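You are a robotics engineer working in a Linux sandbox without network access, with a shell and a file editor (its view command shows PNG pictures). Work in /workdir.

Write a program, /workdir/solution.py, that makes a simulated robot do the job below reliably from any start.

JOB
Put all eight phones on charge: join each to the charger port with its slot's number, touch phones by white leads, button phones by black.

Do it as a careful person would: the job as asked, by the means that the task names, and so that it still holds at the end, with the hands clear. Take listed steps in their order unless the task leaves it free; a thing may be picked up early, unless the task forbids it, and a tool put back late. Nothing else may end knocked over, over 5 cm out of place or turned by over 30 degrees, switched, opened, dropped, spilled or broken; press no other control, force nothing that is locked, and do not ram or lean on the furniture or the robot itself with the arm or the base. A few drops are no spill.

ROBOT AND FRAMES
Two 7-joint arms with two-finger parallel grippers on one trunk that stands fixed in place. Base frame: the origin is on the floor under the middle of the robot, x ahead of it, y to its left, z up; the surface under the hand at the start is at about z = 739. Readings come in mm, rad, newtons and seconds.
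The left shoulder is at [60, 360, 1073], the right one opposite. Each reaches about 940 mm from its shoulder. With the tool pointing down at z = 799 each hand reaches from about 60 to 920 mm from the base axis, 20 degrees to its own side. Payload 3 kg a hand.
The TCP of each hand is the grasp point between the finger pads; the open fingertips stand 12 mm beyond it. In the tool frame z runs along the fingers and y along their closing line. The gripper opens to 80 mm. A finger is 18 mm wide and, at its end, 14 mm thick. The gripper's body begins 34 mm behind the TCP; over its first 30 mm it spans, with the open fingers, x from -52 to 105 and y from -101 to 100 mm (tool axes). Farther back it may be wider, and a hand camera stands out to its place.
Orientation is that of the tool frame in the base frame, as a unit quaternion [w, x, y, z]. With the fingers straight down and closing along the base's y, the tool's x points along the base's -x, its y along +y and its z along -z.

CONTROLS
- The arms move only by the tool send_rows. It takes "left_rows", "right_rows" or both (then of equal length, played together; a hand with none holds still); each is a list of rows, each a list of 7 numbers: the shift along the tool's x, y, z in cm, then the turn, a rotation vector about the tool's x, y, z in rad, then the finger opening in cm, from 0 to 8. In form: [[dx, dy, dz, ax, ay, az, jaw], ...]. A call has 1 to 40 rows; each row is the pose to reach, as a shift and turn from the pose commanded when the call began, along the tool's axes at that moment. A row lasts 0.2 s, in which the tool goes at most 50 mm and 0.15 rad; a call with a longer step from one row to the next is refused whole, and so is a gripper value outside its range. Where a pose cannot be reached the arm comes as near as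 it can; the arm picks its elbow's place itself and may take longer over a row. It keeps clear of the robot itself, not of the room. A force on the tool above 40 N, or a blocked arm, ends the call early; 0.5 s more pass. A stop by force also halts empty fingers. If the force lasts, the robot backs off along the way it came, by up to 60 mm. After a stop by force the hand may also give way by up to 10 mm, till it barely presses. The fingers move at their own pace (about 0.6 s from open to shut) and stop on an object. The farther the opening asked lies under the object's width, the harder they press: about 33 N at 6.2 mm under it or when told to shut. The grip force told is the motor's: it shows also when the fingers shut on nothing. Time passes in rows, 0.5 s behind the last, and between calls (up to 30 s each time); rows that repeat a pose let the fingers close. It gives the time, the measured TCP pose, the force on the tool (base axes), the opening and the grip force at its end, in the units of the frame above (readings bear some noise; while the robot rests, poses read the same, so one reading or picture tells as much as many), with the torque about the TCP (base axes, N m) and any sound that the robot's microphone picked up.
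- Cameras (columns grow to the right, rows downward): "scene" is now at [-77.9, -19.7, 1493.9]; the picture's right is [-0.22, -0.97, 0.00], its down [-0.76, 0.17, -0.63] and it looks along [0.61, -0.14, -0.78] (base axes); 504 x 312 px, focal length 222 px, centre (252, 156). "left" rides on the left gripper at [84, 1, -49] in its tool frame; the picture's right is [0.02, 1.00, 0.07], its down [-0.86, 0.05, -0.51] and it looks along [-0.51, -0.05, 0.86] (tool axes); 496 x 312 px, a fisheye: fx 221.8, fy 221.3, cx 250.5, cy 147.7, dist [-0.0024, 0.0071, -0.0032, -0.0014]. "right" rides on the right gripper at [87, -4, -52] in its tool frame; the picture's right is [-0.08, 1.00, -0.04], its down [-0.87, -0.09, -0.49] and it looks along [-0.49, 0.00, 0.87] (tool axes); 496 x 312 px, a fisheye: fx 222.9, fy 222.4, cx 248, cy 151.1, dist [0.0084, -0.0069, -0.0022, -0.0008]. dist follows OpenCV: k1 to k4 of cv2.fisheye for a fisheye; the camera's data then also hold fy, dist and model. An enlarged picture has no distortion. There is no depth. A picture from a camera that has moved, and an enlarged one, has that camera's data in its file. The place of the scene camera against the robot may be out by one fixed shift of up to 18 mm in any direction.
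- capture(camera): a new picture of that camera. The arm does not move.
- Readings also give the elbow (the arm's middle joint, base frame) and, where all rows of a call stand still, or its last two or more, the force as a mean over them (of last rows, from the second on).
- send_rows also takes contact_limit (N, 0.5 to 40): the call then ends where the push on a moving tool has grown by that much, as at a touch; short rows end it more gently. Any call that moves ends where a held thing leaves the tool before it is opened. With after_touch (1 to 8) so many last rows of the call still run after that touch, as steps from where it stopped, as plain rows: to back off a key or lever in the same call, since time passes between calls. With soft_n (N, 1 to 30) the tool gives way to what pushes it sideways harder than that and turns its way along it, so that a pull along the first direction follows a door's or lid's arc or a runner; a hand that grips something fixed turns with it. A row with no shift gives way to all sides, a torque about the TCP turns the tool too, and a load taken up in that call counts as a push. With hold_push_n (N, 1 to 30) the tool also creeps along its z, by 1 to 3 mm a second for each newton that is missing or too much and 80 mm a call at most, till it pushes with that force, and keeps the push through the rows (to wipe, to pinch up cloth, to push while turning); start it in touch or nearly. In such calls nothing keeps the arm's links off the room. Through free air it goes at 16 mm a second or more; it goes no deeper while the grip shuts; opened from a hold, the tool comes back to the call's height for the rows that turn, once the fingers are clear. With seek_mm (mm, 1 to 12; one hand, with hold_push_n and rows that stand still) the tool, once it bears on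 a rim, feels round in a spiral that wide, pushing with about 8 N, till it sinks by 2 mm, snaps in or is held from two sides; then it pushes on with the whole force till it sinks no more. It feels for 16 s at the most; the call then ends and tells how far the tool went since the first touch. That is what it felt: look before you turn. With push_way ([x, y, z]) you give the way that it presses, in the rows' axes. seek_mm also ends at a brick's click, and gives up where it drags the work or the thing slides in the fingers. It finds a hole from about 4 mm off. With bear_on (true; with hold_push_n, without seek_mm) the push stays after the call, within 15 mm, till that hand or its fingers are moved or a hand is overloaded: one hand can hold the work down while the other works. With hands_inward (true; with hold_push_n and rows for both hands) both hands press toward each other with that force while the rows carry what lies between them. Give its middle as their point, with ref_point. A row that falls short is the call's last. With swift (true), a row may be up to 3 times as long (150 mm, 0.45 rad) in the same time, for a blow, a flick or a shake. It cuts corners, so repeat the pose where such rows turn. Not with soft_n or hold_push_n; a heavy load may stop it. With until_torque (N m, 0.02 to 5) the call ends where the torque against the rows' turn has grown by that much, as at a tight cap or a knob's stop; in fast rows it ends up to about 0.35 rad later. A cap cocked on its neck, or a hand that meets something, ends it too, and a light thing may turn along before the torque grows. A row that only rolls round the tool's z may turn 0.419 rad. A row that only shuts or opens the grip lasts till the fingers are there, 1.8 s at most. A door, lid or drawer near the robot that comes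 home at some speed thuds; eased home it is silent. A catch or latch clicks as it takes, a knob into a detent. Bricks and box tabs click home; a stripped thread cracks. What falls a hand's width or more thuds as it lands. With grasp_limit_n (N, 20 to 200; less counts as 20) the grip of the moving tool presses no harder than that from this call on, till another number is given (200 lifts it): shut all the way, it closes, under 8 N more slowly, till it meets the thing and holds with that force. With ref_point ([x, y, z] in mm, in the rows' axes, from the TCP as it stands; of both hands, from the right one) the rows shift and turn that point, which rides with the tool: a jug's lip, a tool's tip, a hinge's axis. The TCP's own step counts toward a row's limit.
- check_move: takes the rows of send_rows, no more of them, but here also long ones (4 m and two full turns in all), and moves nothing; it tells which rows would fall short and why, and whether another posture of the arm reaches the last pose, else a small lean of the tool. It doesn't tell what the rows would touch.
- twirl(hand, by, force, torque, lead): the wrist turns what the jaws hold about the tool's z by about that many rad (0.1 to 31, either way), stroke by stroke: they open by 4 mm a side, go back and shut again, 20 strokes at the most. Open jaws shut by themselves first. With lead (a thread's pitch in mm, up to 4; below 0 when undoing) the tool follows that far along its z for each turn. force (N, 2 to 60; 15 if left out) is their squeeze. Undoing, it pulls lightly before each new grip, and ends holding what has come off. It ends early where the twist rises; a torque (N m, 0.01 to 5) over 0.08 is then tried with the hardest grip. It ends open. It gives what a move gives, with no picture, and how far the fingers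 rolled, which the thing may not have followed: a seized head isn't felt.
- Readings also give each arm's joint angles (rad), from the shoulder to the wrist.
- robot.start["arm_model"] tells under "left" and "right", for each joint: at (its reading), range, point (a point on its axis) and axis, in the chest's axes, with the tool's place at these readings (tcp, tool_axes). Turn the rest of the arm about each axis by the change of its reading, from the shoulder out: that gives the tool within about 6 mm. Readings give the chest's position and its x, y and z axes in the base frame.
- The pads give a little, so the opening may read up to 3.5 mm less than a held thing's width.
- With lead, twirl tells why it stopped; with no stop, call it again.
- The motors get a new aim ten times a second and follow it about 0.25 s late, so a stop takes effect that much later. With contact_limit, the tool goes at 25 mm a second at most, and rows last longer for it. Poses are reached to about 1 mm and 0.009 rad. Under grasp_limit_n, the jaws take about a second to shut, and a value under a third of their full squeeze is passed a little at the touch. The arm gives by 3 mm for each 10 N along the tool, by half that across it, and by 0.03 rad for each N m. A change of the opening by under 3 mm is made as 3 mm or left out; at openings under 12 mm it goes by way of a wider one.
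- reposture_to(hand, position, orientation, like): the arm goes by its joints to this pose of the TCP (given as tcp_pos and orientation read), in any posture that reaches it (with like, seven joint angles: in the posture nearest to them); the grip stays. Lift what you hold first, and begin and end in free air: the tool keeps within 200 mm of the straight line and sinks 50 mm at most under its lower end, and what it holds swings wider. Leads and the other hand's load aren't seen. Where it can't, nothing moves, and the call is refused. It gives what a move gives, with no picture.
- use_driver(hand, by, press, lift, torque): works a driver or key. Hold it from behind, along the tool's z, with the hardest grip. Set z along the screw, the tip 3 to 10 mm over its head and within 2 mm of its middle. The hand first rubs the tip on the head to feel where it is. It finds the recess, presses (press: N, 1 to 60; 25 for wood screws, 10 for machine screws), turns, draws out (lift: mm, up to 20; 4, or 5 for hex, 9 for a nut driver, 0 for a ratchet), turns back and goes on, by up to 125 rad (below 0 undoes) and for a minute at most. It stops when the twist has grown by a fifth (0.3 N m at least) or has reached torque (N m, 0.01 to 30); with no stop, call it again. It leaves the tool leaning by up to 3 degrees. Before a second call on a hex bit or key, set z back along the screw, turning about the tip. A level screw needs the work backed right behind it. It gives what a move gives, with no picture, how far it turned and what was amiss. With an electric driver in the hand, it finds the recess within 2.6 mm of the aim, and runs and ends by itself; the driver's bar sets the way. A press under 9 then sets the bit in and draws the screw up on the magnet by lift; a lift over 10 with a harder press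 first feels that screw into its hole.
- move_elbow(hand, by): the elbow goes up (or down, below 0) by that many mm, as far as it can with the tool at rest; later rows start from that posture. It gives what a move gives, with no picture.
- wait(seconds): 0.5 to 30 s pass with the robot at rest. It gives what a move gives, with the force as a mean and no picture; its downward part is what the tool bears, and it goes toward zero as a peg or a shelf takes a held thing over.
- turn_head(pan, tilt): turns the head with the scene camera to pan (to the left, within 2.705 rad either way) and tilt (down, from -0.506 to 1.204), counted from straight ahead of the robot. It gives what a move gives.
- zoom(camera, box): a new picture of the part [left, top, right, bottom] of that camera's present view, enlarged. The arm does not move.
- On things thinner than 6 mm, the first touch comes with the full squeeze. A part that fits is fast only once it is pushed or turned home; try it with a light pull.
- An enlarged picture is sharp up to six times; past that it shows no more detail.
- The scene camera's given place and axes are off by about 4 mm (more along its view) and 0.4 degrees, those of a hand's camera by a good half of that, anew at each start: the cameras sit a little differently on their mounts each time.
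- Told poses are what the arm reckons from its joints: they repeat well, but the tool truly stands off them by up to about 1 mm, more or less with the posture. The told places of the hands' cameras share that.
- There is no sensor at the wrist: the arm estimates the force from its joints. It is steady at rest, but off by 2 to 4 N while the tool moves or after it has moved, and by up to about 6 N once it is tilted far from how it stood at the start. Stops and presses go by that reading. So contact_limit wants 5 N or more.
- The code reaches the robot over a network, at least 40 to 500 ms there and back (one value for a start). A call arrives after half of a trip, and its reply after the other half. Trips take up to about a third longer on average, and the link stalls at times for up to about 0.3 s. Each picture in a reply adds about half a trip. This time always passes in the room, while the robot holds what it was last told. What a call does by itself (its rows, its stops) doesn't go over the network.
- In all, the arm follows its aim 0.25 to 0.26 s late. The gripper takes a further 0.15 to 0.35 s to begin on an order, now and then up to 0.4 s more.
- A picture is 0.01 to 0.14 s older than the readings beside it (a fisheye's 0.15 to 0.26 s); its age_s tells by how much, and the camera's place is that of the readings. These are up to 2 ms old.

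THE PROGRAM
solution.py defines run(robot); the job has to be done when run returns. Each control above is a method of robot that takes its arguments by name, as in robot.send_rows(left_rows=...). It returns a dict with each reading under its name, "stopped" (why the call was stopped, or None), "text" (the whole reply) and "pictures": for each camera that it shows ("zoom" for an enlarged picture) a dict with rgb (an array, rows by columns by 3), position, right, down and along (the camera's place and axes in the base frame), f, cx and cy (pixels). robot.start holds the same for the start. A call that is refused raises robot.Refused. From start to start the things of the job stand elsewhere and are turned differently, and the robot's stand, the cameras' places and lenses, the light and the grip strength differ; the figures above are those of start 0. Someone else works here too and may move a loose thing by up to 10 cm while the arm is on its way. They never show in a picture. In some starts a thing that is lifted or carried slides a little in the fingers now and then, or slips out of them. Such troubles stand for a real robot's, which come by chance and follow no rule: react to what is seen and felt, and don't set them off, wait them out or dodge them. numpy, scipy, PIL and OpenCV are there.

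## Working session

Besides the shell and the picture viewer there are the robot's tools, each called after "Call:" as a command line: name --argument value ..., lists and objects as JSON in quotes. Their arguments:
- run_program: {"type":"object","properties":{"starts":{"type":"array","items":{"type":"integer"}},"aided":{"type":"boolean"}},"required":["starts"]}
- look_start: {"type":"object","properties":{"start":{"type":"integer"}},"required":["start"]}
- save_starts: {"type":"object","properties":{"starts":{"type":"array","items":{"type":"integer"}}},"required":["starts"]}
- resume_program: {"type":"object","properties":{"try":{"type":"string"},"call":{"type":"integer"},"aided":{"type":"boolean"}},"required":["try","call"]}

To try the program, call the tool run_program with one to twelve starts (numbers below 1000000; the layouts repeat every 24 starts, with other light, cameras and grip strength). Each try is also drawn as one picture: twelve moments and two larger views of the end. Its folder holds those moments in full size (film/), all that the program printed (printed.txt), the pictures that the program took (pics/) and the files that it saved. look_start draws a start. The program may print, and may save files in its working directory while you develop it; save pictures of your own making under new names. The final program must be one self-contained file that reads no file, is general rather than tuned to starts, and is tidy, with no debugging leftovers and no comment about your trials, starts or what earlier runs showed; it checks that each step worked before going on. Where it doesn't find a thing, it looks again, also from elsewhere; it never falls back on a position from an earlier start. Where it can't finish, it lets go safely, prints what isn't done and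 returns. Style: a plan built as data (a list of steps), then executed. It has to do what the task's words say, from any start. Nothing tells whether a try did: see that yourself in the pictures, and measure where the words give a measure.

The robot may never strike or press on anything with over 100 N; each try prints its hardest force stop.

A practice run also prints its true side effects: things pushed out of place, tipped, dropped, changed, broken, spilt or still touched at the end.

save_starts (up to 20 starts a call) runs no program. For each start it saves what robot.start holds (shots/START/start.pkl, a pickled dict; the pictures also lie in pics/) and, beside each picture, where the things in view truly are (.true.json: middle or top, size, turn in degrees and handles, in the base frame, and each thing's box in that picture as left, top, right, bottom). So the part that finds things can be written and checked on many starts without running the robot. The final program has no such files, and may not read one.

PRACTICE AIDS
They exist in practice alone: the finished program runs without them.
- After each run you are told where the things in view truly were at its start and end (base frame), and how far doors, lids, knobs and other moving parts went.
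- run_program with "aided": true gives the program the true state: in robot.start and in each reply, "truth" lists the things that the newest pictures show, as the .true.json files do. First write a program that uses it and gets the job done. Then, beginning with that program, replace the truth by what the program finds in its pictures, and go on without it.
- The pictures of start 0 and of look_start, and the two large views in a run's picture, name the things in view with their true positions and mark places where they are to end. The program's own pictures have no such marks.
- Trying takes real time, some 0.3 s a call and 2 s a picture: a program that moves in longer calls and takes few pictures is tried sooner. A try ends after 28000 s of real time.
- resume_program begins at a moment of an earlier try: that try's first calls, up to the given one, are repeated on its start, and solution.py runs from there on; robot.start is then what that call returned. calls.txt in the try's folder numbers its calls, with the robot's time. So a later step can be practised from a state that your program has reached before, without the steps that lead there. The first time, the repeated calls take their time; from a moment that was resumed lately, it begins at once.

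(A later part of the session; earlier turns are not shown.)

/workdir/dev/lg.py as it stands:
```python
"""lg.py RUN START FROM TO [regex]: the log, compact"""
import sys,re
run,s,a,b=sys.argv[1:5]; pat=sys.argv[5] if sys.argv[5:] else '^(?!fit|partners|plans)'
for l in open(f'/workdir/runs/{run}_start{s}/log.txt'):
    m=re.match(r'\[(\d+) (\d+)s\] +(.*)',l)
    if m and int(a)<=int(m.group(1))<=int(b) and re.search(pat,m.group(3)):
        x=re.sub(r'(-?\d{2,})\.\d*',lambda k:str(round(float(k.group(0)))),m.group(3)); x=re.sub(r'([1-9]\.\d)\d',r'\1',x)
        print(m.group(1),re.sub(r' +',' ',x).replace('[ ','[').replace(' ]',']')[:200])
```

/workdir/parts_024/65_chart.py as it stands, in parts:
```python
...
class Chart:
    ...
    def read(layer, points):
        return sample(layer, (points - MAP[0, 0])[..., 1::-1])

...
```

View /workdir/pics/a.png

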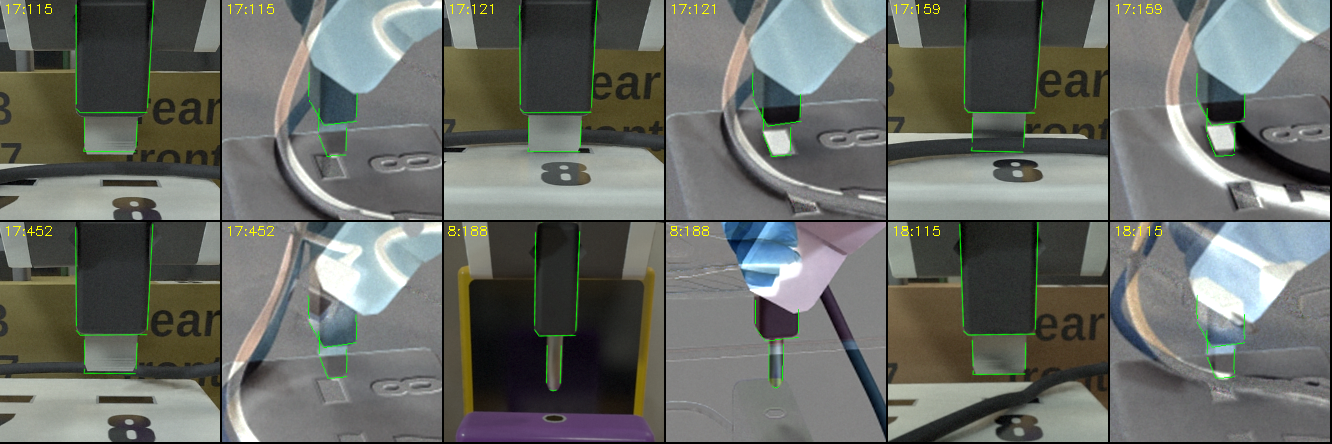

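```bash
cd /workdir && python dev/lg.py 025 17 30 145 'mouth|calib' | cut -c1-170; python dev/lg.py 025 17 525 535 'mouth'; python - <<'E'
import glob,re,numpy as np
np.set_printoptions(precision=2,suppress=True,linewidth=170)
for r in ('023','025'):
  for f in sorted(glob.glob(f'/workdir/runs/{r}_start*/log.txt')):
    t=open(f).read()
    m=np.array([a.split()+[b] for a,b in re.findall(r'mouth \[(.*?)\] (\S+)',t)],float)
    s=np.array([a.split() for a in re.findall(r'SEATED.*\[(.*?)\]',t)],float)
    if len(s): print(f[14:-8],len(s),'own y',np.percentile(m[::2,1],[0,50,100]),'low',(m[::2,3]<.45).mean().round(2),'big',(np.linalg.norm(m[::2,:3],axis=1)>1.3).mean().round(2),'side x',np.percentile(m[1::2,0],[0,50,100]),'seat y',np.percentile(s[:,1],[0,50,100]),'x',np.median(s[:,0]).round(2))
E
```

```text
39 calibrated 121 0.26 1 [3.1 3.6 -4.5 -1.5 0.77 -2.0 -0.99 -0.01 0.31 0.4 0.4 2.5 3.6 1.2 0.7 0.6 -0.19 0.15 0.02 -0.16] [424 -105 738] 0.07
39 calibrated 121 0.25 1 [0.02 -0.05 -0.03 0.19 0.84 -2.0 -0.89 -0.02 0.24 0.26 0.42 2.5 3.6 1.2 0.68 0.44 -0.13 0.15 0.04 -0.24] [424 -105 737] 0.07
112 mouth [-0.2 -1.9 -0.28] 0.49
112 mouth [0.6 -0.31 0.42] 0.70
116 mouth [0.16 -0.58 0.69] 0.50
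116 mouth [0.54 -0.28 0.37] 0.68
125 mouth [0.28 0.24 0.97] 0.52
125 mouth [0.62 -0.32 0.43] 0.69
128 mouth [-0.22 -2.0 -0.36] 0.54
128 mouth [0.58 -0.33 0.45] 0.70
140 mouth [0.27 0.54 0.97] 0.54
140 mouth [0.56 -0.35 0.5] 0.71
143 mouth [0.35 -0.73 1.2] 0.53
143 mouth [0.55 -0.33 0.47] 0.70
529 mouth [-0.35 -1.7 -0.69] 0.54
529 mouth [0.13 -0.04 0.03] 0.55
532 mouth [-0.39 -1.3 -0.87] 0.70
532 mouth [0.19 -0.05 0.03] 0.55
023_start0 13 own y [-0.89 -0.24  0.12] low 0.0 big 0.0 side x [0.1  0.87 1.57] seat y [-0.56 -0.1   0.32] x -0.08
023_start10 14 own y [-0.72  0.03  0.33] low 0.16 big 0.06 side x [-1.59 -0.32  0.22] seat y [-0.3  -0.06  0.37] x -0.04
023_start11 17 own y [-0.28  0.7   1.16] low 0.03 big 0.22 side x [0.02 0.92 2.01] seat y [-0.47 -0.1   0.24] x -0.12
023_start12 11 own y [-0.68 -0.35  0.53] low 0.04 big 0.0 side x [-0.98 -0.16  2.15] seat y [-0.52 -0.07  0.46] x -0.04
023_start13 9 own y [-0.86 -0.41 -0.04] low 0.11 big 0.17 side x [-2.4  -1.41  0.13] seat y [-0.34 -0.05  0.61] x 0.06
023_start2 14 own y [-0.32  0.39  1.3 ] low 0.12 big 0.47 side x [-1.65 -0.48  0.18] seat y [-0.25  0.27  0.91] x 0.08
023_start4 16 own y [-0.61 -0.06  0.54] low 0.22 big 0.0 side x [-2.73 -0.72  0.1 ] seat y [-0.43 -0.11  0.16] x -0.1
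023_start5 16 own y [-0.47  0.04  0.46] low 0.09 big 0.0 side x [-2.87 -0.08  1.67] seat y [-0.71 -0.08  0.61] x -0.08
023_start6 13 own y [-0.49  0.55  1.2 ] low 0.24 big 0.03 side x [0.19 0.96 1.45] seat y [-0.48 -0.08  0.35] x -0.19
023_start7 15 own y [-1.07 -0.38 -0.05] low 0.09 big 0.12 side x [-1.87 -0.34  1.52] seat y [-0.85  0.15  0.81] x 0.05
023_start8 9 own y [-0.07  0.07  0.62] low 0.22 big 0.06 side x [-0.4   0.04  0.68] seat y [-0.35  0.04  0.36] x 0.21
023_start9 18 own y [-0.62 -0.17  0.71] low 0.11 big 0.06 side x [-0.56  0.02  0.63] seat y [-1.02 -0.01  0.36] x -0.16
025_start14 3 own y [-0.76 -0.35 -0.16] low 0.0 big 0.17 side x [-0.95 -0.54 -0.48] seat y [0.07 0.1  0.11] x 0.12
025_start16 1 own y [-1.19 -1.17 -1.14] low 0.0 big 1.0 side x [0.54 0.55 0.57] seat y [-1.23 -1.23 -1.23] x -0.61
025_start17 2 own y [-2.01 -0.66  1.02] low 0.21 big 0.44 side x [0.13 0.65 0.74] seat y [-2.11 -1.78 -1.45] x -0.04
025_start18 5 own y [-0.16  0.18  1.21] low 0.17 big 0.08 side x [0.81 1.22 2.29] seat y [-0.41 -0.22  0.15] x -0.26
025_start19 3 own y [-0.32  0.14  0.44] low 0.0 big 0.0 side x [0.05 0.34 0.88] seat y [-0.9  -0.47  0.03] x -0.08
025_start2 2 own y [0.47 0.6  0.7 ] low 0.0 big 0.5 side x [-0.23 -0.2  -0.16] seat y [-0.15 -0.09 -0.02] x -0.15
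025_start21 2 own y [-0.3  -0.09  0.9 ] low 0.0 big 0.0 side x [0.42 0.7  0.86] seat y [-1.21 -0.84 -0.48] x 0.16
025_start22 2 own y [-0.49 -0.31 -0.21] low 0.0 big 0.0 side x [-0.24 -0.15 -0.14] seat y [-0.62 -0.38 -0.14] x -0.01
025_start23 4 own y [-0.84 -0.42  0.26] low 0.0 big 0.0 side x [-0.68 -0.22  0.14] seat y [-0.38 -0.27 -0.14] x -0.21
025_start8 6 own y [-0.22  0.31  1.  ] low 0.0 big 0.0 side x [-0.59 -0.34  0.18] seat y [-0.19  0.15  0.53] x 0.12
```

```bash
cd /workdir && wc -l parts/*.py && cat parts/10_head.py parts/15_dev.py parts/20_model.py
```

```text
  133 parts/10_head.py
   48 parts/15_dev.py
   70 parts/20_model.py
   94 parts/30_kin.py
  130 parts/40_view.py
  327 parts/50_arm.py
   94 parts/60_station.py
  193 parts/65_chart.py
  552 parts/70_handle.py
  355 parts/80_job.py
 1996 total
"""Put eight phones on charge: each lead goes into its charger port, then into its phone.

Lengths are in mm. Places are given in the bench frame: its origin lies on the bench
under the middle of the charger's ports, x runs toward the rack, y to the left, z up.
"""
from contextlib import suppress
from dataclasses import dataclass, replace
from itertools import islice

import cv2
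import numpy as np
from scipy.optimize import least_squares
from scipy.sparse.csgraph import dijkstra
from scipy.spatial.transform import Rotation

# ---------------------------------------------------------------- geometry

EX, EY, EZ = np.eye(3)
DOWN = np.diag([-1.0, 1.0, -1.0])


def vec(*values):
    return np.array(values, float)


def unit(v):
    return v / (np.linalg.norm(v, axis=-1, keepdims=True) + 1e-12)


def turn(rotvec):
    return Rotation.from_rotvec(rotvec).as_matrix()


def rotvec_of(matrix):
    return Rotation.from_matrix(matrix).as_rotvec()


def heading(angle):
    return np.stack([np.cos(angle), np.sin(angle), np.zeros_like(angle)], -1)


def bearing(way):
    return np.arctan2(way[1], way[0])


def attitude(camera_side, lift):
    """Tool axes with the camera toward a heading, raised (or lowered) by an angle."""
    return turn(EZ * (camera_side - np.pi)) @ turn(EY * lift) @ DOWN


def plumb(tool):
    """The tool's axes, turned the shortest way till the fingers point down."""
    return turn(unit(np.cross(tool[:, 2], -EZ)) * np.arccos(np.clip(-tool[2, 2], -1, 1))) @ tool


def in_steps(poses, shift, twist):
    """The poses with others between them, at most that many mm and rad apart."""
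    track = [poses[0]]
    for (start, was), (end, tool) in zip(poses, poses[1:]):
        change = rotvec_of(was.T @ tool)
        count = int(np.ceil(max(1, np.linalg.norm(end - start) / shift, np.linalg.norm(change) / twist)))
        track += [(start + (end - start) * share, was @ turn(change * share))
                  for share in np.arange(1, count + 1) / count]
    return track


def shifted(pose, shift):
    return pose[0] + shift, pose[1]


def raised(pose, height):
    return shifted(pose, height * EZ)


def nested(outer, inner):
    return outer[0] + outer[1] @ inner[0], outer[1] @ inner[1]


def relative(pose, outer):
    return (pose[0] - outer[0]) @ outer[1], outer[1].T @ pose[1]


def holding(pose, held):
    """The tool's pose that gives a held thing this pose."""
    tool = pose[1] @ held[1].T
    return pose[0] - tool @ held[0], tool


def wrapped(angle):
    return (angle + np.pi) % (2 * np.pi) - np.pi


def grid(*axes):
    return np.stack(np.meshgrid(*axes, indexing="ij"), -1).astype(float)


def span(half, step):
    count = int(round(half / step))
    return np.arange(-count, count + 1) * float(step)


def ring(corners):
    return np.stack([corners, np.roll(corners, -1, 0)], 1)


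def oblong(depth, width):
    corners = [(1, 1), (1, 0), (1, -1), (0, -1), (-1, -1), (-1, 0), (-1, 1), (0, 1)]
    return ring(np.array([(x * depth / 2, y * width / 2, 0) for x, y in corners]))


def circle(diameter):
    return ring(heading(np.arange(12) * np.pi / 6) * diameter / 2)


def box(low, high):
    """An obstacle is a row of its middle, its half sides and the radius by which it is padded."""
    return np.r_[np.add(low, high) / 2, np.subtract(high, low) / 2, 0]


def ball(middle, radius):
    return np.r_[middle, 0, 0, 0, radius]


def gap(centres, radii, obstacles):
    """Smallest distance of each set of spheres (..., n, 3) from the obstacles."""
    gaps = [np.linalg.norm((np.abs(centres - row[:3]) - row[3:6]).clip(0), axis=-1) - row[6] for row in obstacles]
    return (np.min(gaps, 0) - radii).min(-1)


class Setback(Exception):
    """A step did not work; it may be tried again."""


import pickle, time  # dev
np.set_printoptions(precision=2, suppress=True, linewidth=200)  # dev
LOG = []  # dev
CALLS = [0, 0.0]  # dev
def note(*a):  # dev
    LOG.append(f"[{CALLS[0]} {CALLS[1]:.0f}s] " + " ".join(f"{x:.2f}" if isinstance(x, (float, np.floating)) else str(x) for x in a))  # dev
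    if CALLS[0]: open("log.txt", "w").write("\n".join(LOG) + "\n")  # dev
    elif 'STEP' not in LOG[-1]: print(LOG[-1])  # dev
def keep(name, thing):  # dev
    if CALLS[0]: pickle.dump([{k: v for k, v in t.__dict__.items() if k != "blurred"} if isinstance(t, View) else t for t in thing] if isinstance(thing, tuple) else thing, open(f"{name}.pkl", "wb"))  # dev
class Counting:  # dev
    def __init__(self, robot): self._r = robot  # dev
    def __getattr__(self, n):  # dev
        v = getattr(self._r, n)  # dev
        if n in ("start", "Refused"): return v  # dev
        def f(**k):  # dev
            CALLS[0] += 1  # dev
            try: r = v(**k)  # dev
            except self._r.Refused as e: note("REFUSED", n, str(e)[:150]); raise  # dev
            CALLS[1] = r.get("clock", CALLS[1])  # dev
            with open("trace.pkl", "ab") as out: pickle.dump((CALLS[0], n, k, {a: b for a, b in r.items() if a != "pictures"}), out)  # dev
            for p in (r.get("pictures") or {}).values(): p["call"] = CALLS[0]  # dev
            if r.get("stopped") and "contact_limit" not in k: note("STOPPED", n, r["stopped"])  # dev
            if r.get("heard") and r["heard"] != "snap": note("HEARD", n, r["heard"])  # dev
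            return r  # dev
        return f  # dev
RESUME = None  # dev
def snapshot(job, index):  # dev
    start = {k: v for k, v in job.robot.start.items() if k not in ("truth", "text")}  # dev
    start["pictures"] = {n: dict(p, rgb=p["rgb"].shape) for n, p in start["pictures"].items()}  # dev
    keep(f"state{CALLS[0]}", dict(index=index, start=start, job={k: v for k, v in job.__dict__.items() if k not in ("robot", "arms", "left", "right", "lane")},  # dev
         arms={a.name: {k: v for k, v in a.__dict__.items() if k not in ("robot", "other", "reply", "linkage", "random", "lens")} for a in job.arms}))  # dev
def dev_start(robot):  # dev
    robot = Counting(robot)  # dev
    if not RESUME: return robot, Job(robot), 0  # dev
    import base64  # dev
    state, now = pickle.loads(base64.b64decode(RESUME[1])), robot.start  # dev
    for p in state["start"]["pictures"].values(): p["rgb"] = np.zeros(p["rgb"], np.uint8)  # dev
    robot.start = state["start"]  # dev
    job = Job(robot)  # dev
    job.__dict__.update(state["job"])  # dev
    CALLS[:] = RESUME[0], now["clock"]  # dev
    for a in job.arms:  # dev
        a.__dict__.update(state["arms"][a.name])  # dev
        a.reply = now if "left_tcp_pos" in now else robot.wait(seconds=0.5)  # dev
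        a.set_frame(a.frame)  # dev
        a.jaw = min(a.opening, 80)  # dev
    return robot, job, state["index"]  # dev
# ---------------------------------------------------------------- the equipment

BENCH_HEIGHT = 739.0
BENCH_TOP = np.array([[-180, -458], [308, 450]], float)
CHARGER_TOP = 30.0
PORTS = {n: vec(0, 135 - 30 * n, CHARGER_TOP) for n in range(1, 9)}
SOCKETS = {n: vec(164, 220 - 88 * n, 161) if n <= 4 else vec(92, 572 - 88 * n, 127)
           for n in range(1, 9)}

CHARGER = [box((-31, -128, 0), (25, 128, 30)), box((-14, -152, 0), (12, 152, 7))]
RACK = box((53, -179, 0), (199, 179, 55))
PHONES = [box((84, -158, 0), (100, 158, 127)), box((157, -170, 0), (171, 170, 161))]
MAINS_CORD = box((20, -8, 0), (310, 8, 12))
FIXTURES = [*CHARGER, RACK, *PHONES,
            box((302, -2000, 0), (900, 2000, 2000)),    # wall
            box((265, -50, 180), (900, 50, 300)),       # wall outlet
            box((-200, 448, 0), (900, 2000, 25)),       # the neighbour's mat
            box((150, 500, 0), (900, 2000, 330)),       # the neighbour's board
            box((-400, -2000, 0), (900, -540, 90))]     # things on the next table
OVER_PHONES = box((80, -145, 0), (175, 145, 200))
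WITH_CORDS = [*FIXTURES, box((-40, -130, 0), (60, 130, 130)), box((30, -160, 0), (190, 160, 230))]

BODY, SLEEVE, CORD = 24.0, 8.0, 365.0
BODY_ROUND = 1.3
FOLD = BODY + SLEEVE + CORD / 2   # a cord keeps a bend this far behind a plug's front


@dataclass(eq=False)
class Kind:
    """A kind of plug. Its frame lies where the pin leaves the body, with x toward the tip."""
    width: float
    thick: float
    pin_width: float
    pin_thick: float
    pin_round: float
    pin: float
    rim: np.ndarray


CHARGER_PLUG = Kind(16, 9, 12, 4.5, 0, 9, np.vstack([oblong(5.6, 13.2), oblong(7, 14.6)]))
PHONE_PLUGS = {"white": Kind(12.5, 7, 8.3, 2.6, 0, 6, np.vstack([oblong(3.4, 9), oblong(5.2, 10.8)])),
               "black": Kind(9.5, 9, 3.3, 3.3, 1.65, 14, np.vstack([circle(4.4), circle(6.2)]))}
COLOURS = {n: "white" if n <= 4 else "black" for n in SOCKETS}
LANDMARKS = ([(place, CHARGER_PLUG.rim) for place in PORTS.values()]
             + [(place, PHONE_PLUGS[COLOURS[n]].rim) for n, place in SOCKETS.items()])


@dataclass(eq=False)
class Plug:
    """A plug that lies on the bench."""
    kind: Kind
    colour: str
    place: np.ndarray
    yaw: float
    likeness: float = 1.0
    pitch: float = 0.0
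    roll: float = 0.0

    @property
    def pose(self):
        return self.place, turn(EZ * self.yaw) @ turn(EY * self.pitch) @ turn(EX * self.roll)

    @property
    def on_edge(self):
        return not self.kind.pin_round and abs(np.sin(self.roll)) > 0.75

    def at(self, ahead):
        return self.place + ahead * heading(self.yaw)
```

```bash
cd /workdir && cat parts/30_kin.py parts/50_arm.py
```

```text
# ---------------------------------------------------------------- the arm's shape and reach

def hand_spheres():
    """Rows of x, y, z, radius in the tool frame that cover the gripper, opened to 22 mm."""
    body = [(x, y, z, 5) for y in np.linspace(-97, 97, 17)
            for x, z in ((-14, -39), (14, -39), (-21, -62), (21, -62), (-20, -115), (20, -115))]
    back_box = [(-50, y, z, 2) for y in (-16, 0, 16) for z in (-53, -70, -86)]
    camera = [(93, 0, -63, 20), (68, 0, -78, 9), (48, 0, -88, 9)]
    wrist = [(0, 0, z, 50) for z in (-135, -170, -207, -240)] + [(0, -62, -138, 30)]
    fingers = [(x, side * y, z, 2) for side in (-1, 1) for x in (-7, 7)
               for y, z in ((10, 10), (23, 10), (23, -6), (35, -24))]
    return np.array(fingers + body + back_box + camera + wrist, float)


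HAND, FINGERS = hand_spheres(), slice(16)


def placed(spheres, position, axes):
    return position[..., None, :] + spheres[:, :3] @ np.swapaxes(axes, -1, -2)


def hand_gap(pose, obstacles, jaw=22):
    spheres = HAND.copy()
    spheres[FINGERS, 1] += np.sign(spheres[FINGERS, 1]) * (jaw - 22) / 2
    return gap(placed(spheres, *pose), HAND[:, 3], obstacles)


class Linkage:
    """Forward and inverse kinematics of one arm, for many postures at once."""

    LINK_RADII = vec(70, 70, 62, 62, 62, 62, 58, 58, 36, 36, 52, 52)

    def __init__(self, model, chest, frame):
        origin, axes = frame
        self.zero = np.array(model["at"])
        self.low, self.high = np.array(model["range"]).T
        self.points = (np.array(model["point"]) + chest - origin) @ axes
        self.axes = unit(np.array(model["axis"]) @ axes)
        self.tcp = (np.array(model["tcp"]) + chest - origin) @ axes
        self.tool = axes.T @ np.array(model["tool_axes"]).T
        self.cross = [np.cross(np.eye(3), axis) for axis in self.axes]

    def forward(self, q):
        """TCP, tool axes, joint places and joint axes of the postures q (n, 7)."""
        rot, shift = np.tile(np.eye(3), (len(q), 1, 1)), np.zeros((len(q), 3))
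        points, axes = [], []
        for i, cross in enumerate(self.cross):
            points.append(rot @ self.points[i] + shift)
            axes.append(rot @ self.axes[i])
            angle = (q[:, i] - self.zero[i])[:, None, None]
            rot = rot @ (np.eye(3) + np.sin(angle) * cross + (1 - np.cos(angle)) * (cross @ cross))
            shift = points[-1] - rot @ self.points[i]
        return rot @ self.tcp + shift, rot @ self.tool, np.stack(points, 1), np.stack(axes, 1)

    def pose(self, q):
        return tuple(part[0] for part in self.forward(q[None])[:2])

    def inverse(self, q, position, tool=None, steps=15, ease=0.0):
        """Postures near q that reach the pose, and which of them do.

        Without tool axes only the place counts; ease draws the joints off their ends.
        """
        weight = 0.0 if tool is None else 0.3
        for step in range(steps):
            tcp, now, points, axes = self.forward(q)
            twist = 0 * tcp if tool is None else rotvec_of(tool @ np.swapaxes(now, 1, 2))
            error = np.hstack([(position - tcp) / 1000, twist * weight])
            jac_t = np.concatenate([np.cross(axes, tcp[:, None] - points) / 1000, axes * weight], 2)
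            jac = np.swapaxes(jac_t, 1, 2)
            drift = np.exp(8 * (self.low - q)) - np.exp(8 * (q - self.high))
            drift *= (ease if step < steps - 6 else 0) / (np.abs(drift).max(1, keepdims=True) + 0.03)
            rest = error[..., None] - jac @ drift[..., None]
            change = drift + (jac_t @ np.linalg.solve(jac @ jac_t + 1e-5 * np.eye(6), rest))[..., 0]
            change /= np.maximum(1, np.abs(change).max(1, keepdims=True) / 0.3)
            q = np.clip(q + change, self.low + 0.01, self.high - 0.01)
        return q, np.linalg.norm(error, axis=1) < 3e-4

    def strain(self, q):
        return (np.exp(6 * (self.low - q)) + np.exp(6 * (q - self.high))).sum(-1)

    def link_centres(self, points, axes):
        """Centres of the spheres that cover the arm from the shoulder to the wrist."""
        shoulder, elbow, wrist = points[:, 1], points[:, 3], points[:, 5]
        fore = axes[:, 4] * np.sign(np.sum(axes[:, 4] * (wrist - elbow), 1, keepdims=True))
        side = -axes[:, 5]
        return np.stack([
            shoulder + 60 * axes[:, 1], shoulder - 60 * axes[:, 1],
            0.6 * shoulder + 0.4 * points[:, 2], 0.3 * shoulder + 0.7 * points[:, 2],
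            elbow + 50 * axes[:, 3], elbow - 50 * axes[:, 3],
            wrist - 290 * fore, wrist - 220 * fore,
            wrist - 150 * fore + 70 * side, wrist - 80 * fore + 85 * side,
            wrist + 78 * side, wrist], 1)


# ---------------------------------------------------------------- moving an arm

BASE = (np.zeros(3), np.eye(3))
PARKED = vec(-0.75, -0.45, 0, 2.25, 0, 1.35, 0)


def rest_of_robot(own, other, frame):
    """What one arm keeps out of: trunk, head, the arms' bases and the parked other arm."""
    origin, axes = frame
    trunk = [(-150, 0, z, 35) for z in range(800, 1500, 60)] + [(-105, 0, 1490, 70)]
    balls = [ball((vec(*place) - origin) @ axes, radius) for *place, radius in trunk]
    balls += [ball(linkage.points[0] - drop * EZ, 105) for linkage in (own, other) for drop in range(0, 321, 80)]
    tcp, _, points, joint_axes = other.forward(PARKED[None])
    links = other.link_centres(points, joint_axes)[0]
    balls += [ball(shoulder + 60 * EZ, 165) for shoulder in links[:2]] + [ball(tcp[0] + 70 * EZ, 170)]
    return balls + [ball(centre, radius + 45) for centre, radius in zip(links, Linkage.LINK_RADII)]


def distinct(postures, costs, apart, most):
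    """Indices of the cheapest postures that differ from each other."""
    kept, open_costs = [], costs.copy()
    while len(kept) < most and np.isfinite(open_costs).any():
        kept.append(open_costs.argmin())
        open_costs[np.abs(postures - postures[kept[-1]]).max(1) < apart] = np.inf
    return kept


@dataclass
class Way:
    """A hand's poses: an exact path in to where it takes hold, then free air, then an exact path."""
    opening: list
    through: list
    ending: list
    drags: bool = False


class Arm:
    """One arm with its camera, commanded in its own estimate of the bench frame."""

    def __init__(self, robot, name):
        self.robot, self.name = robot, name
        self.side = 1 if name == "left" else -1
        self.other = None
        self.reply = robot.start
        self.jaw = 80.0
        self.heard = ""
        self.mount_error = np.zeros(6)
        self.random = np.random.default_rng(0)
        self.set_frame(BASE)
        self.lens = robot.start["pictures"][name]
        camera = View(self.lens, BASE)
        self.lens_place = (camera.place - self.position) @ self.tool
        self.lens_axes = self.tool.T @ camera.axes

    def set_frame(self, frame):
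        start = self.robot.start
        chest = vec(*start["chest position"])
        self.frame = frame
        self.linkage = Linkage(start["arm_model"][self.name], chest, frame)
        self.position, self.tool = self.measured()
        other = Linkage(start["arm_model"]["right" if self.side > 0 else "left"], chest, frame)
        self.body = rest_of_robot(self.linkage, other, frame)

    def reading(self, what):
        return np.array(self.reply[f"{self.name}_{what}"], float)

    def measured(self):
        origin, axes = self.frame
        tool = Rotation.from_quat(np.roll(self.reading("orientation"), -1)).as_matrix()
        return (self.reading("tcp_pos") - origin) @ axes, axes.T @ tool

    @property
    def joints(self):
        return self.reading("joint angles")

    @property
    def opening(self):
        return float(self.reading("grip_width"))

    @property
    def force(self):
        return self.reading("contact_force") @ self.frame[1]

    @property
    def camera_place(self):
        return self.position + self.tool @ self.lens_place

    def look(self, point, radius):
        """An enlarged view of the surroundings of a point."""
        seen = ((point - self.position) @ self.tool - self.lens_place) @ self.lens_axes
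        off_axis = np.arctan2(np.hypot(*seen[:2]), seen[2])
        pixel = vec(self.lens["cx"], self.lens["cy"]) + self.lens["f"] * off_axis * unit(seen[:2])
        half = self.lens["f"] * np.arctan(radius / np.linalg.norm(seen))
        size = vec(*self.lens["rgb"].shape[1::-1])
        box = np.r_[np.clip(pixel - half, 0, size - 30), np.clip(pixel + half, 30, size)]
        reply = self.robot.zoom(camera=self.name, box=[int(round(v)) for v in box])
        return View(reply["pictures"]["zoom"], self.frame, self.mount_error)

    def rows(self, poses):
        rows, twist = [], np.zeros(3)
        for place, tool in poses:
            least = rotvec_of(self.tool.T @ tool)
            twist = min(least, least - 2 * np.pi * unit(least), key=lambda way: np.linalg.norm(way - twist))
            rows.append([*(place - self.position) @ self.tool / 10, *twist, self.jaw / 10])
        return {f"{self.name}_rows": np.array(rows).tolist()}

    def follow(self, poses, pace=20.0, jaw=None, rest=0, **options):
        """Go straight from pose to pose, at so many mm a row; False if stopped on the way."""
        self.jaw = self.jaw if jaw is None else jaw
        track = in_steps([(self.position, self.tool), *poses], pace, 0.11)[1:]
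        track += track[-1:] * rest
        for first in range(0, len(track), 24):
            part = track[first:first + 24]
            self.reply = self.robot.send_rows(**self.rows(part), **options)
            self.heard += self.reply.get("heard", "")
            if self.reply["stopped"] or "out of reach" in self.reply["text"]:
                if not self.reply["stopped"]: note("SHORT", self.reply["text"][:200], self.joints)  # dev
                self.position, self.tool = self.measured()
                return False
            self.position, self.tool = part[-1]
        return True

    def glide(self, *places, **options):
        return self.follow([(place, self.tool) for place in places or [self.position]], **options)

    def swing(self, q):
        """Go by the joints to a posture; False if refused or stopped."""
        position, tool = self.linkage.pose(q)
        origin, axes = self.frame
        quaternion = np.roll(Rotation.from_matrix(axes @ tool).as_quat(), 1)
        try:
            self.reply = self.robot.reposture_to(
                hand=self.name, position=(origin + axes @ position).tolist(),
                orientation=quaternion.tolist(), like=q.tolist())
        except self.robot.Refused:
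            note("  from", self.name, self.joints, "to", q, position)  # dev
            self.reply = {**self.reply, "stopped": None}
            return False
        self.heard += self.reply.get("heard", "")
        self.position, self.tool = self.measured() if self.reply["stopped"] else (position, tool)
        return not self.reply["stopped"]

    def spheres(self, q):
        tcp, tool, points, axes = self.linkage.forward(q)
        centres = np.concatenate([self.linkage.link_centres(points, axes), placed(HAND, tcp, tool)], 1)
        return centres, np.r_[Linkage.LINK_RADII, HAND[:, 3]]

    def bulk(self):
        """The arm as it stands, as obstacles for the other one."""
        centres, radii = self.spheres(self.joints[None])
        balls = [ball(centre, radius + 8) for centre, radius in zip(centres[0], radii) if radius > 15]
        gripper = [vec(0, y, -70) for y in (-72, -24, 24, 72)] + [vec(0, 0, -25)]
        return balls + [ball(self.position + self.tool @ place, 40) for place in gripper]

    def room(self, q, obstacles):
        """For each posture, its gap to the bench, the obstacles and the robot with its other arm parked."""
        centres, radii = self.spheres(q)
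        links = np.arange(len(radii)) < len(Linkage.LINK_RADII)
        padded = radii + 10 * links
        gaps = [gap(centres, padded, obstacles), (centres[..., 2] - padded).min(1) + 3,
                gap(centres[:, links], radii[links], [OVER_PHONES])]
        centres, radii = centres[:, radii > 15], radii[radii > 15]
        from_shoulder = np.linalg.norm(centres[:, None, 8:] - centres[:, :2, None], axis=-1)
        gaps += [(from_shoulder - radii[8:]).min((1, 2)) - 93, gap(centres[:, 4:], radii[4:], self.body)]
        return np.min(gaps, 0)

    def strains(self, q, track, obstacles=FIXTURES, least_room=0):
        """How hard rows along the track would be from each posture; endless if they would fail."""
        worst = np.zeros(len(q))
        for pose in track if len(q) else ():
            was, (q, good) = q, self.linkage.inverse(q, *pose, 6)
            good &= (np.abs(q - was).max(1) < 0.7) & (self.room(q, obstacles) > least_room)
            worst = np.maximum(worst, np.where(good, self.linkage.strain(q), np.inf))
            if np.isinf(worst).all():
                break
        return worst

    def postures(self, poses, obstacles=FIXTURES):
        """Postures at the first pose from which rows lead on through the rest, the handiest first."""
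        linkage, track = self.linkage, in_steps(poses, 40, 0.25)
        if min(hand_gap(pose, obstacles) for pose in track) <= 0:
            return np.zeros((0, 7))
        seeds = np.vstack([self.joints, self.joints + self.random.normal(0, 0.7, (24, 7)),
                           self.random.uniform(linkage.low, linkage.high, (70, 7))]).clip(linkage.low, linkage.high)
        q = np.vstack([q[good] for q, good in (linkage.inverse(seeds, *track[0], 35, ease) for ease in (0, 0.1))])
        costs = 8 * self.strains(q, track, obstacles) + np.linalg.norm(q - self.joints, axis=1)
        return q[distinct(q, costs, 0.25, 20)]

    def plans(self, way, last=None):
        """Chains of postures from where the way's opening begins to where its ending does, and their costs."""
        linkage = self.linkage
        if not len(self.postures(way.opening[-1:])):
            return np.zeros((0, 1, 7)), vec()
        last = self.postures(way.ending) if last is None else last[None]
        chains, costs = last[:, None], self.strains(last, in_steps(way.ending, 40, 0.25), least_room=-6)
        stations = in_steps([way.opening[0], *way.through, way.ending[0]], 125, 0.55)[:-1]
        for index, (place, tool) in list(enumerate(stations))[::-1]:
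            if not len(chains):
                break
            parents = np.arange(240) % len(chains)
            wild = self.random.uniform(0, 1, (2, 240, 1)) * (np.arange(240) >= len(chains))[:, None]
            chains, costs = chains[parents], costs[parents]
            jitter = wild[0] * self.random.normal(0, 0.5, (240, 7))
            tilts = wild[1] * self.random.normal(0, 0.25 * (index > 0), (240, 3))
            q, good = linkage.inverse(chains[:, 0] + jitter, place, turn(tilts) @ tool, 11)
            step = np.abs(q - chains[:, 0]).max(1)
            room = np.minimum(self.room(q, FIXTURES), self.room((q + chains[:, 0]) / 2, FIXTURES))
            tolls = (0.05 * (linkage.strain(q) + step ** 2) + 0.3 * np.linalg.norm(tilts, axis=1)
                     + 0.002 * (25 - room).clip(0))
            costs = np.where(good & (step < 0.9) & (room > 0), costs + tolls, np.inf)
            kept = distinct(q, costs, 0.3, 40)
            chains, costs = np.concatenate([q[kept, None], chains[kept]], 1), costs[kept]
        costs = costs + self.strains(chains[:, 0], in_steps(way.opening, 40, 0.25))
        kept = distinct(chains[:, 0], costs, 0.1, 30)
        return chains[kept], costs[kept]

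    def onward(self, through, ending):
        """A chain of postures from here through free air to where the ending begins; empty if there is none."""
        chains, _ = self.plans(Way(ending, through[::-1], [(self.position, self.tool)]), self.joints)
        return list(chains[0][-2::-1]) if len(chains) else []

    def route(self, goal, obstacles, margin):
        """A few postures that lead to the goal, found on a roadmap of raised postures between."""
        linkage, random = self.linkage, self.random
        ends = np.array([self.joints, goal])
        tips, end_room = linkage.forward(ends)[0], self.room(ends, obstacles)
        share = random.uniform(-0.3, 1.3, (70, 1)).clip(0, 1)
        wild = random.uniform(0, 1, (70, 1)) ** 2
        places = tips[0] + share * (tips[1] - tips[0]) + wild * random.normal(0, 100, (70, 3))
        places[:, 2] = random.uniform(places[:, 2].clip(0, 420), 480)
        nodes = ends[0] + share * (ends[1] - ends[0]) + wild * random.normal(0, 0.7, (70, 7))
        nodes = linkage.inverse(nodes.clip(linkage.low, linkage.high), places, None, 16, 0.05)[0]
        nodes = np.vstack([ends, nodes[self.room(nodes, obstacles) > margin]])

        def passable(start, end):
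            q = np.linspace(start, end, 3 + int(np.abs(end - start).max() / 0.06))
            tcp, tool = linkage.forward(q)[:2]
            needed = (end_room - 3 + 0.1 * np.linalg.norm(tcp[:, None] - tips, axis=-1)).min(1)
            stray = np.linalg.norm(tcp[:, None] - np.linspace(tcp[0], tcp[-1], 20), axis=-1).min(1)
            return (stray.max() < 130 and tool[:, 2, 2].max() < max(0, *tool[[0, -1], 2, 2] + 0.05)
                    and tcp[:, 2].min() > tcp[[0, -1], 2].min() - 30
                    and (self.room(q, obstacles) >= np.minimum(needed, margin)).all())

        tolls = 0.25 + 2 * linkage.strain(nodes)
        lengths = np.linalg.norm(nodes[:, None] - nodes, axis=-1) + tolls + tolls[:, None]
        while True:
            toward_goal = dijkstra(lengths, indices=1, return_predecessors=True)[1]
            way = [0]
            while way[-1] != 1:
                if toward_goal[way[-1]] < 0:
                    return None
                way.append(toward_goal[way[-1]])
            shut = [(i, j) for i, j in zip(way, way[1:]) if not passable(nodes[i], nodes[j])]
            if not shut:
                return nodes[way[1:]]
            for i, j in shut:
                lengths[i, j] = lengths[j, i] = 0

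    def edge_over(self, q, obstacles):
        """Go by rows to where a posture has the tool, if that way is free."""
        pose = self.linkage.pose(q)
        passed = [self.joints[None]]
        for step in in_steps([(self.position, self.tool), pose], 20, 0.11):
            passed.append(self.linkage.inverse(passed[-1], *step, 6)[0])
        room = self.room(np.vstack(passed), obstacles)
        note("edge_over", room.min(), room[[0, -1]], passed[-1][0] - q)  # dev
        return room.min() > min(10, room[0] - 3, room[-1] - 3) and self.follow([pose])

    def can_follow(self, poses, least_room=-6):
        poses = [(self.position, self.tool), *poses]
        if np.isinf(self.strains(self.joints[None], in_steps(poses, 40, 0.25), least_room=least_room)[0]):
            return False
        reply = self.robot.check_move(**self.rows(in_steps(poses, 1000, 0.6)[1:41]))
        if "every row" not in reply["text"]: note("CANNOT", reply["text"])  # dev
        return "fall short" not in reply["text"]

    def travel(self, goals, obstacles=WITH_CORDS):
        """Go through free air to one of the postures."""
        obstacles = obstacles + self.other.bulk()
        for goal in goals[:3]:
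            for margin in (20, 20, 12, 5, 0):
                stops = self.route(goal, obstacles, margin)
                if stops is None:
                    note("no route", margin, self.joints, goal)  # dev
                    continue
                if all(self.swing(q) or not self.reply["stopped"] and self.edge_over(q, obstacles) for q in stops):
                    return True
                if self.reply["stopped"]:
                    raise Setback(f"the {self.name} arm met something on its way")
        return False

    def park(self):
        if np.abs(self.joints - PARKED).max() > 0.2 and not (
                self.travel([PARKED] * 2) or self.travel([PARKED], FIXTURES) or self.swing(PARKED)):
            raise Setback(f"the {self.name} arm finds no way back")

    def set_out(self, way, chains, costs):
        """Go to the beginning of a way; returns the chain of postures that leads on from there, if any."""
        costs = costs + np.linalg.norm(chains[:, 0] - self.joints, axis=1) / 10
        for chain in chains[distinct(chains[:, 0], costs, 0.4, 3)]:
            if self.travel(chain[:1]) and self.can_follow(way.opening[1:]):
                return list(chain)
        return []


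def best_plans(choices):
    """Of some arms with a way each, those that have plans, with these; an easy one ends the search."""
    found = []
    for arm, way in choices:
        chains, costs = arm.plans(way)
        note("plans", arm.name, costs[:3])  # dev
        if len(costs):
            found.append((arm, way, chains, costs))
            if costs[0] < 0.4 + 0.1 * len(found):
                break
    return sorted(found, key=lambda plan: plan[3][0])


def begin(arm, way):
    """Go to the beginning of a way; returns the chain of postures that leads on from there."""
    for plan in best_plans([(arm, way)] * 3):
        chain = arm.set_out(*plan[1:])
        if chain:
            return chain
    raise Setback(f"the {arm.name} hand finds no way for the plug")
```

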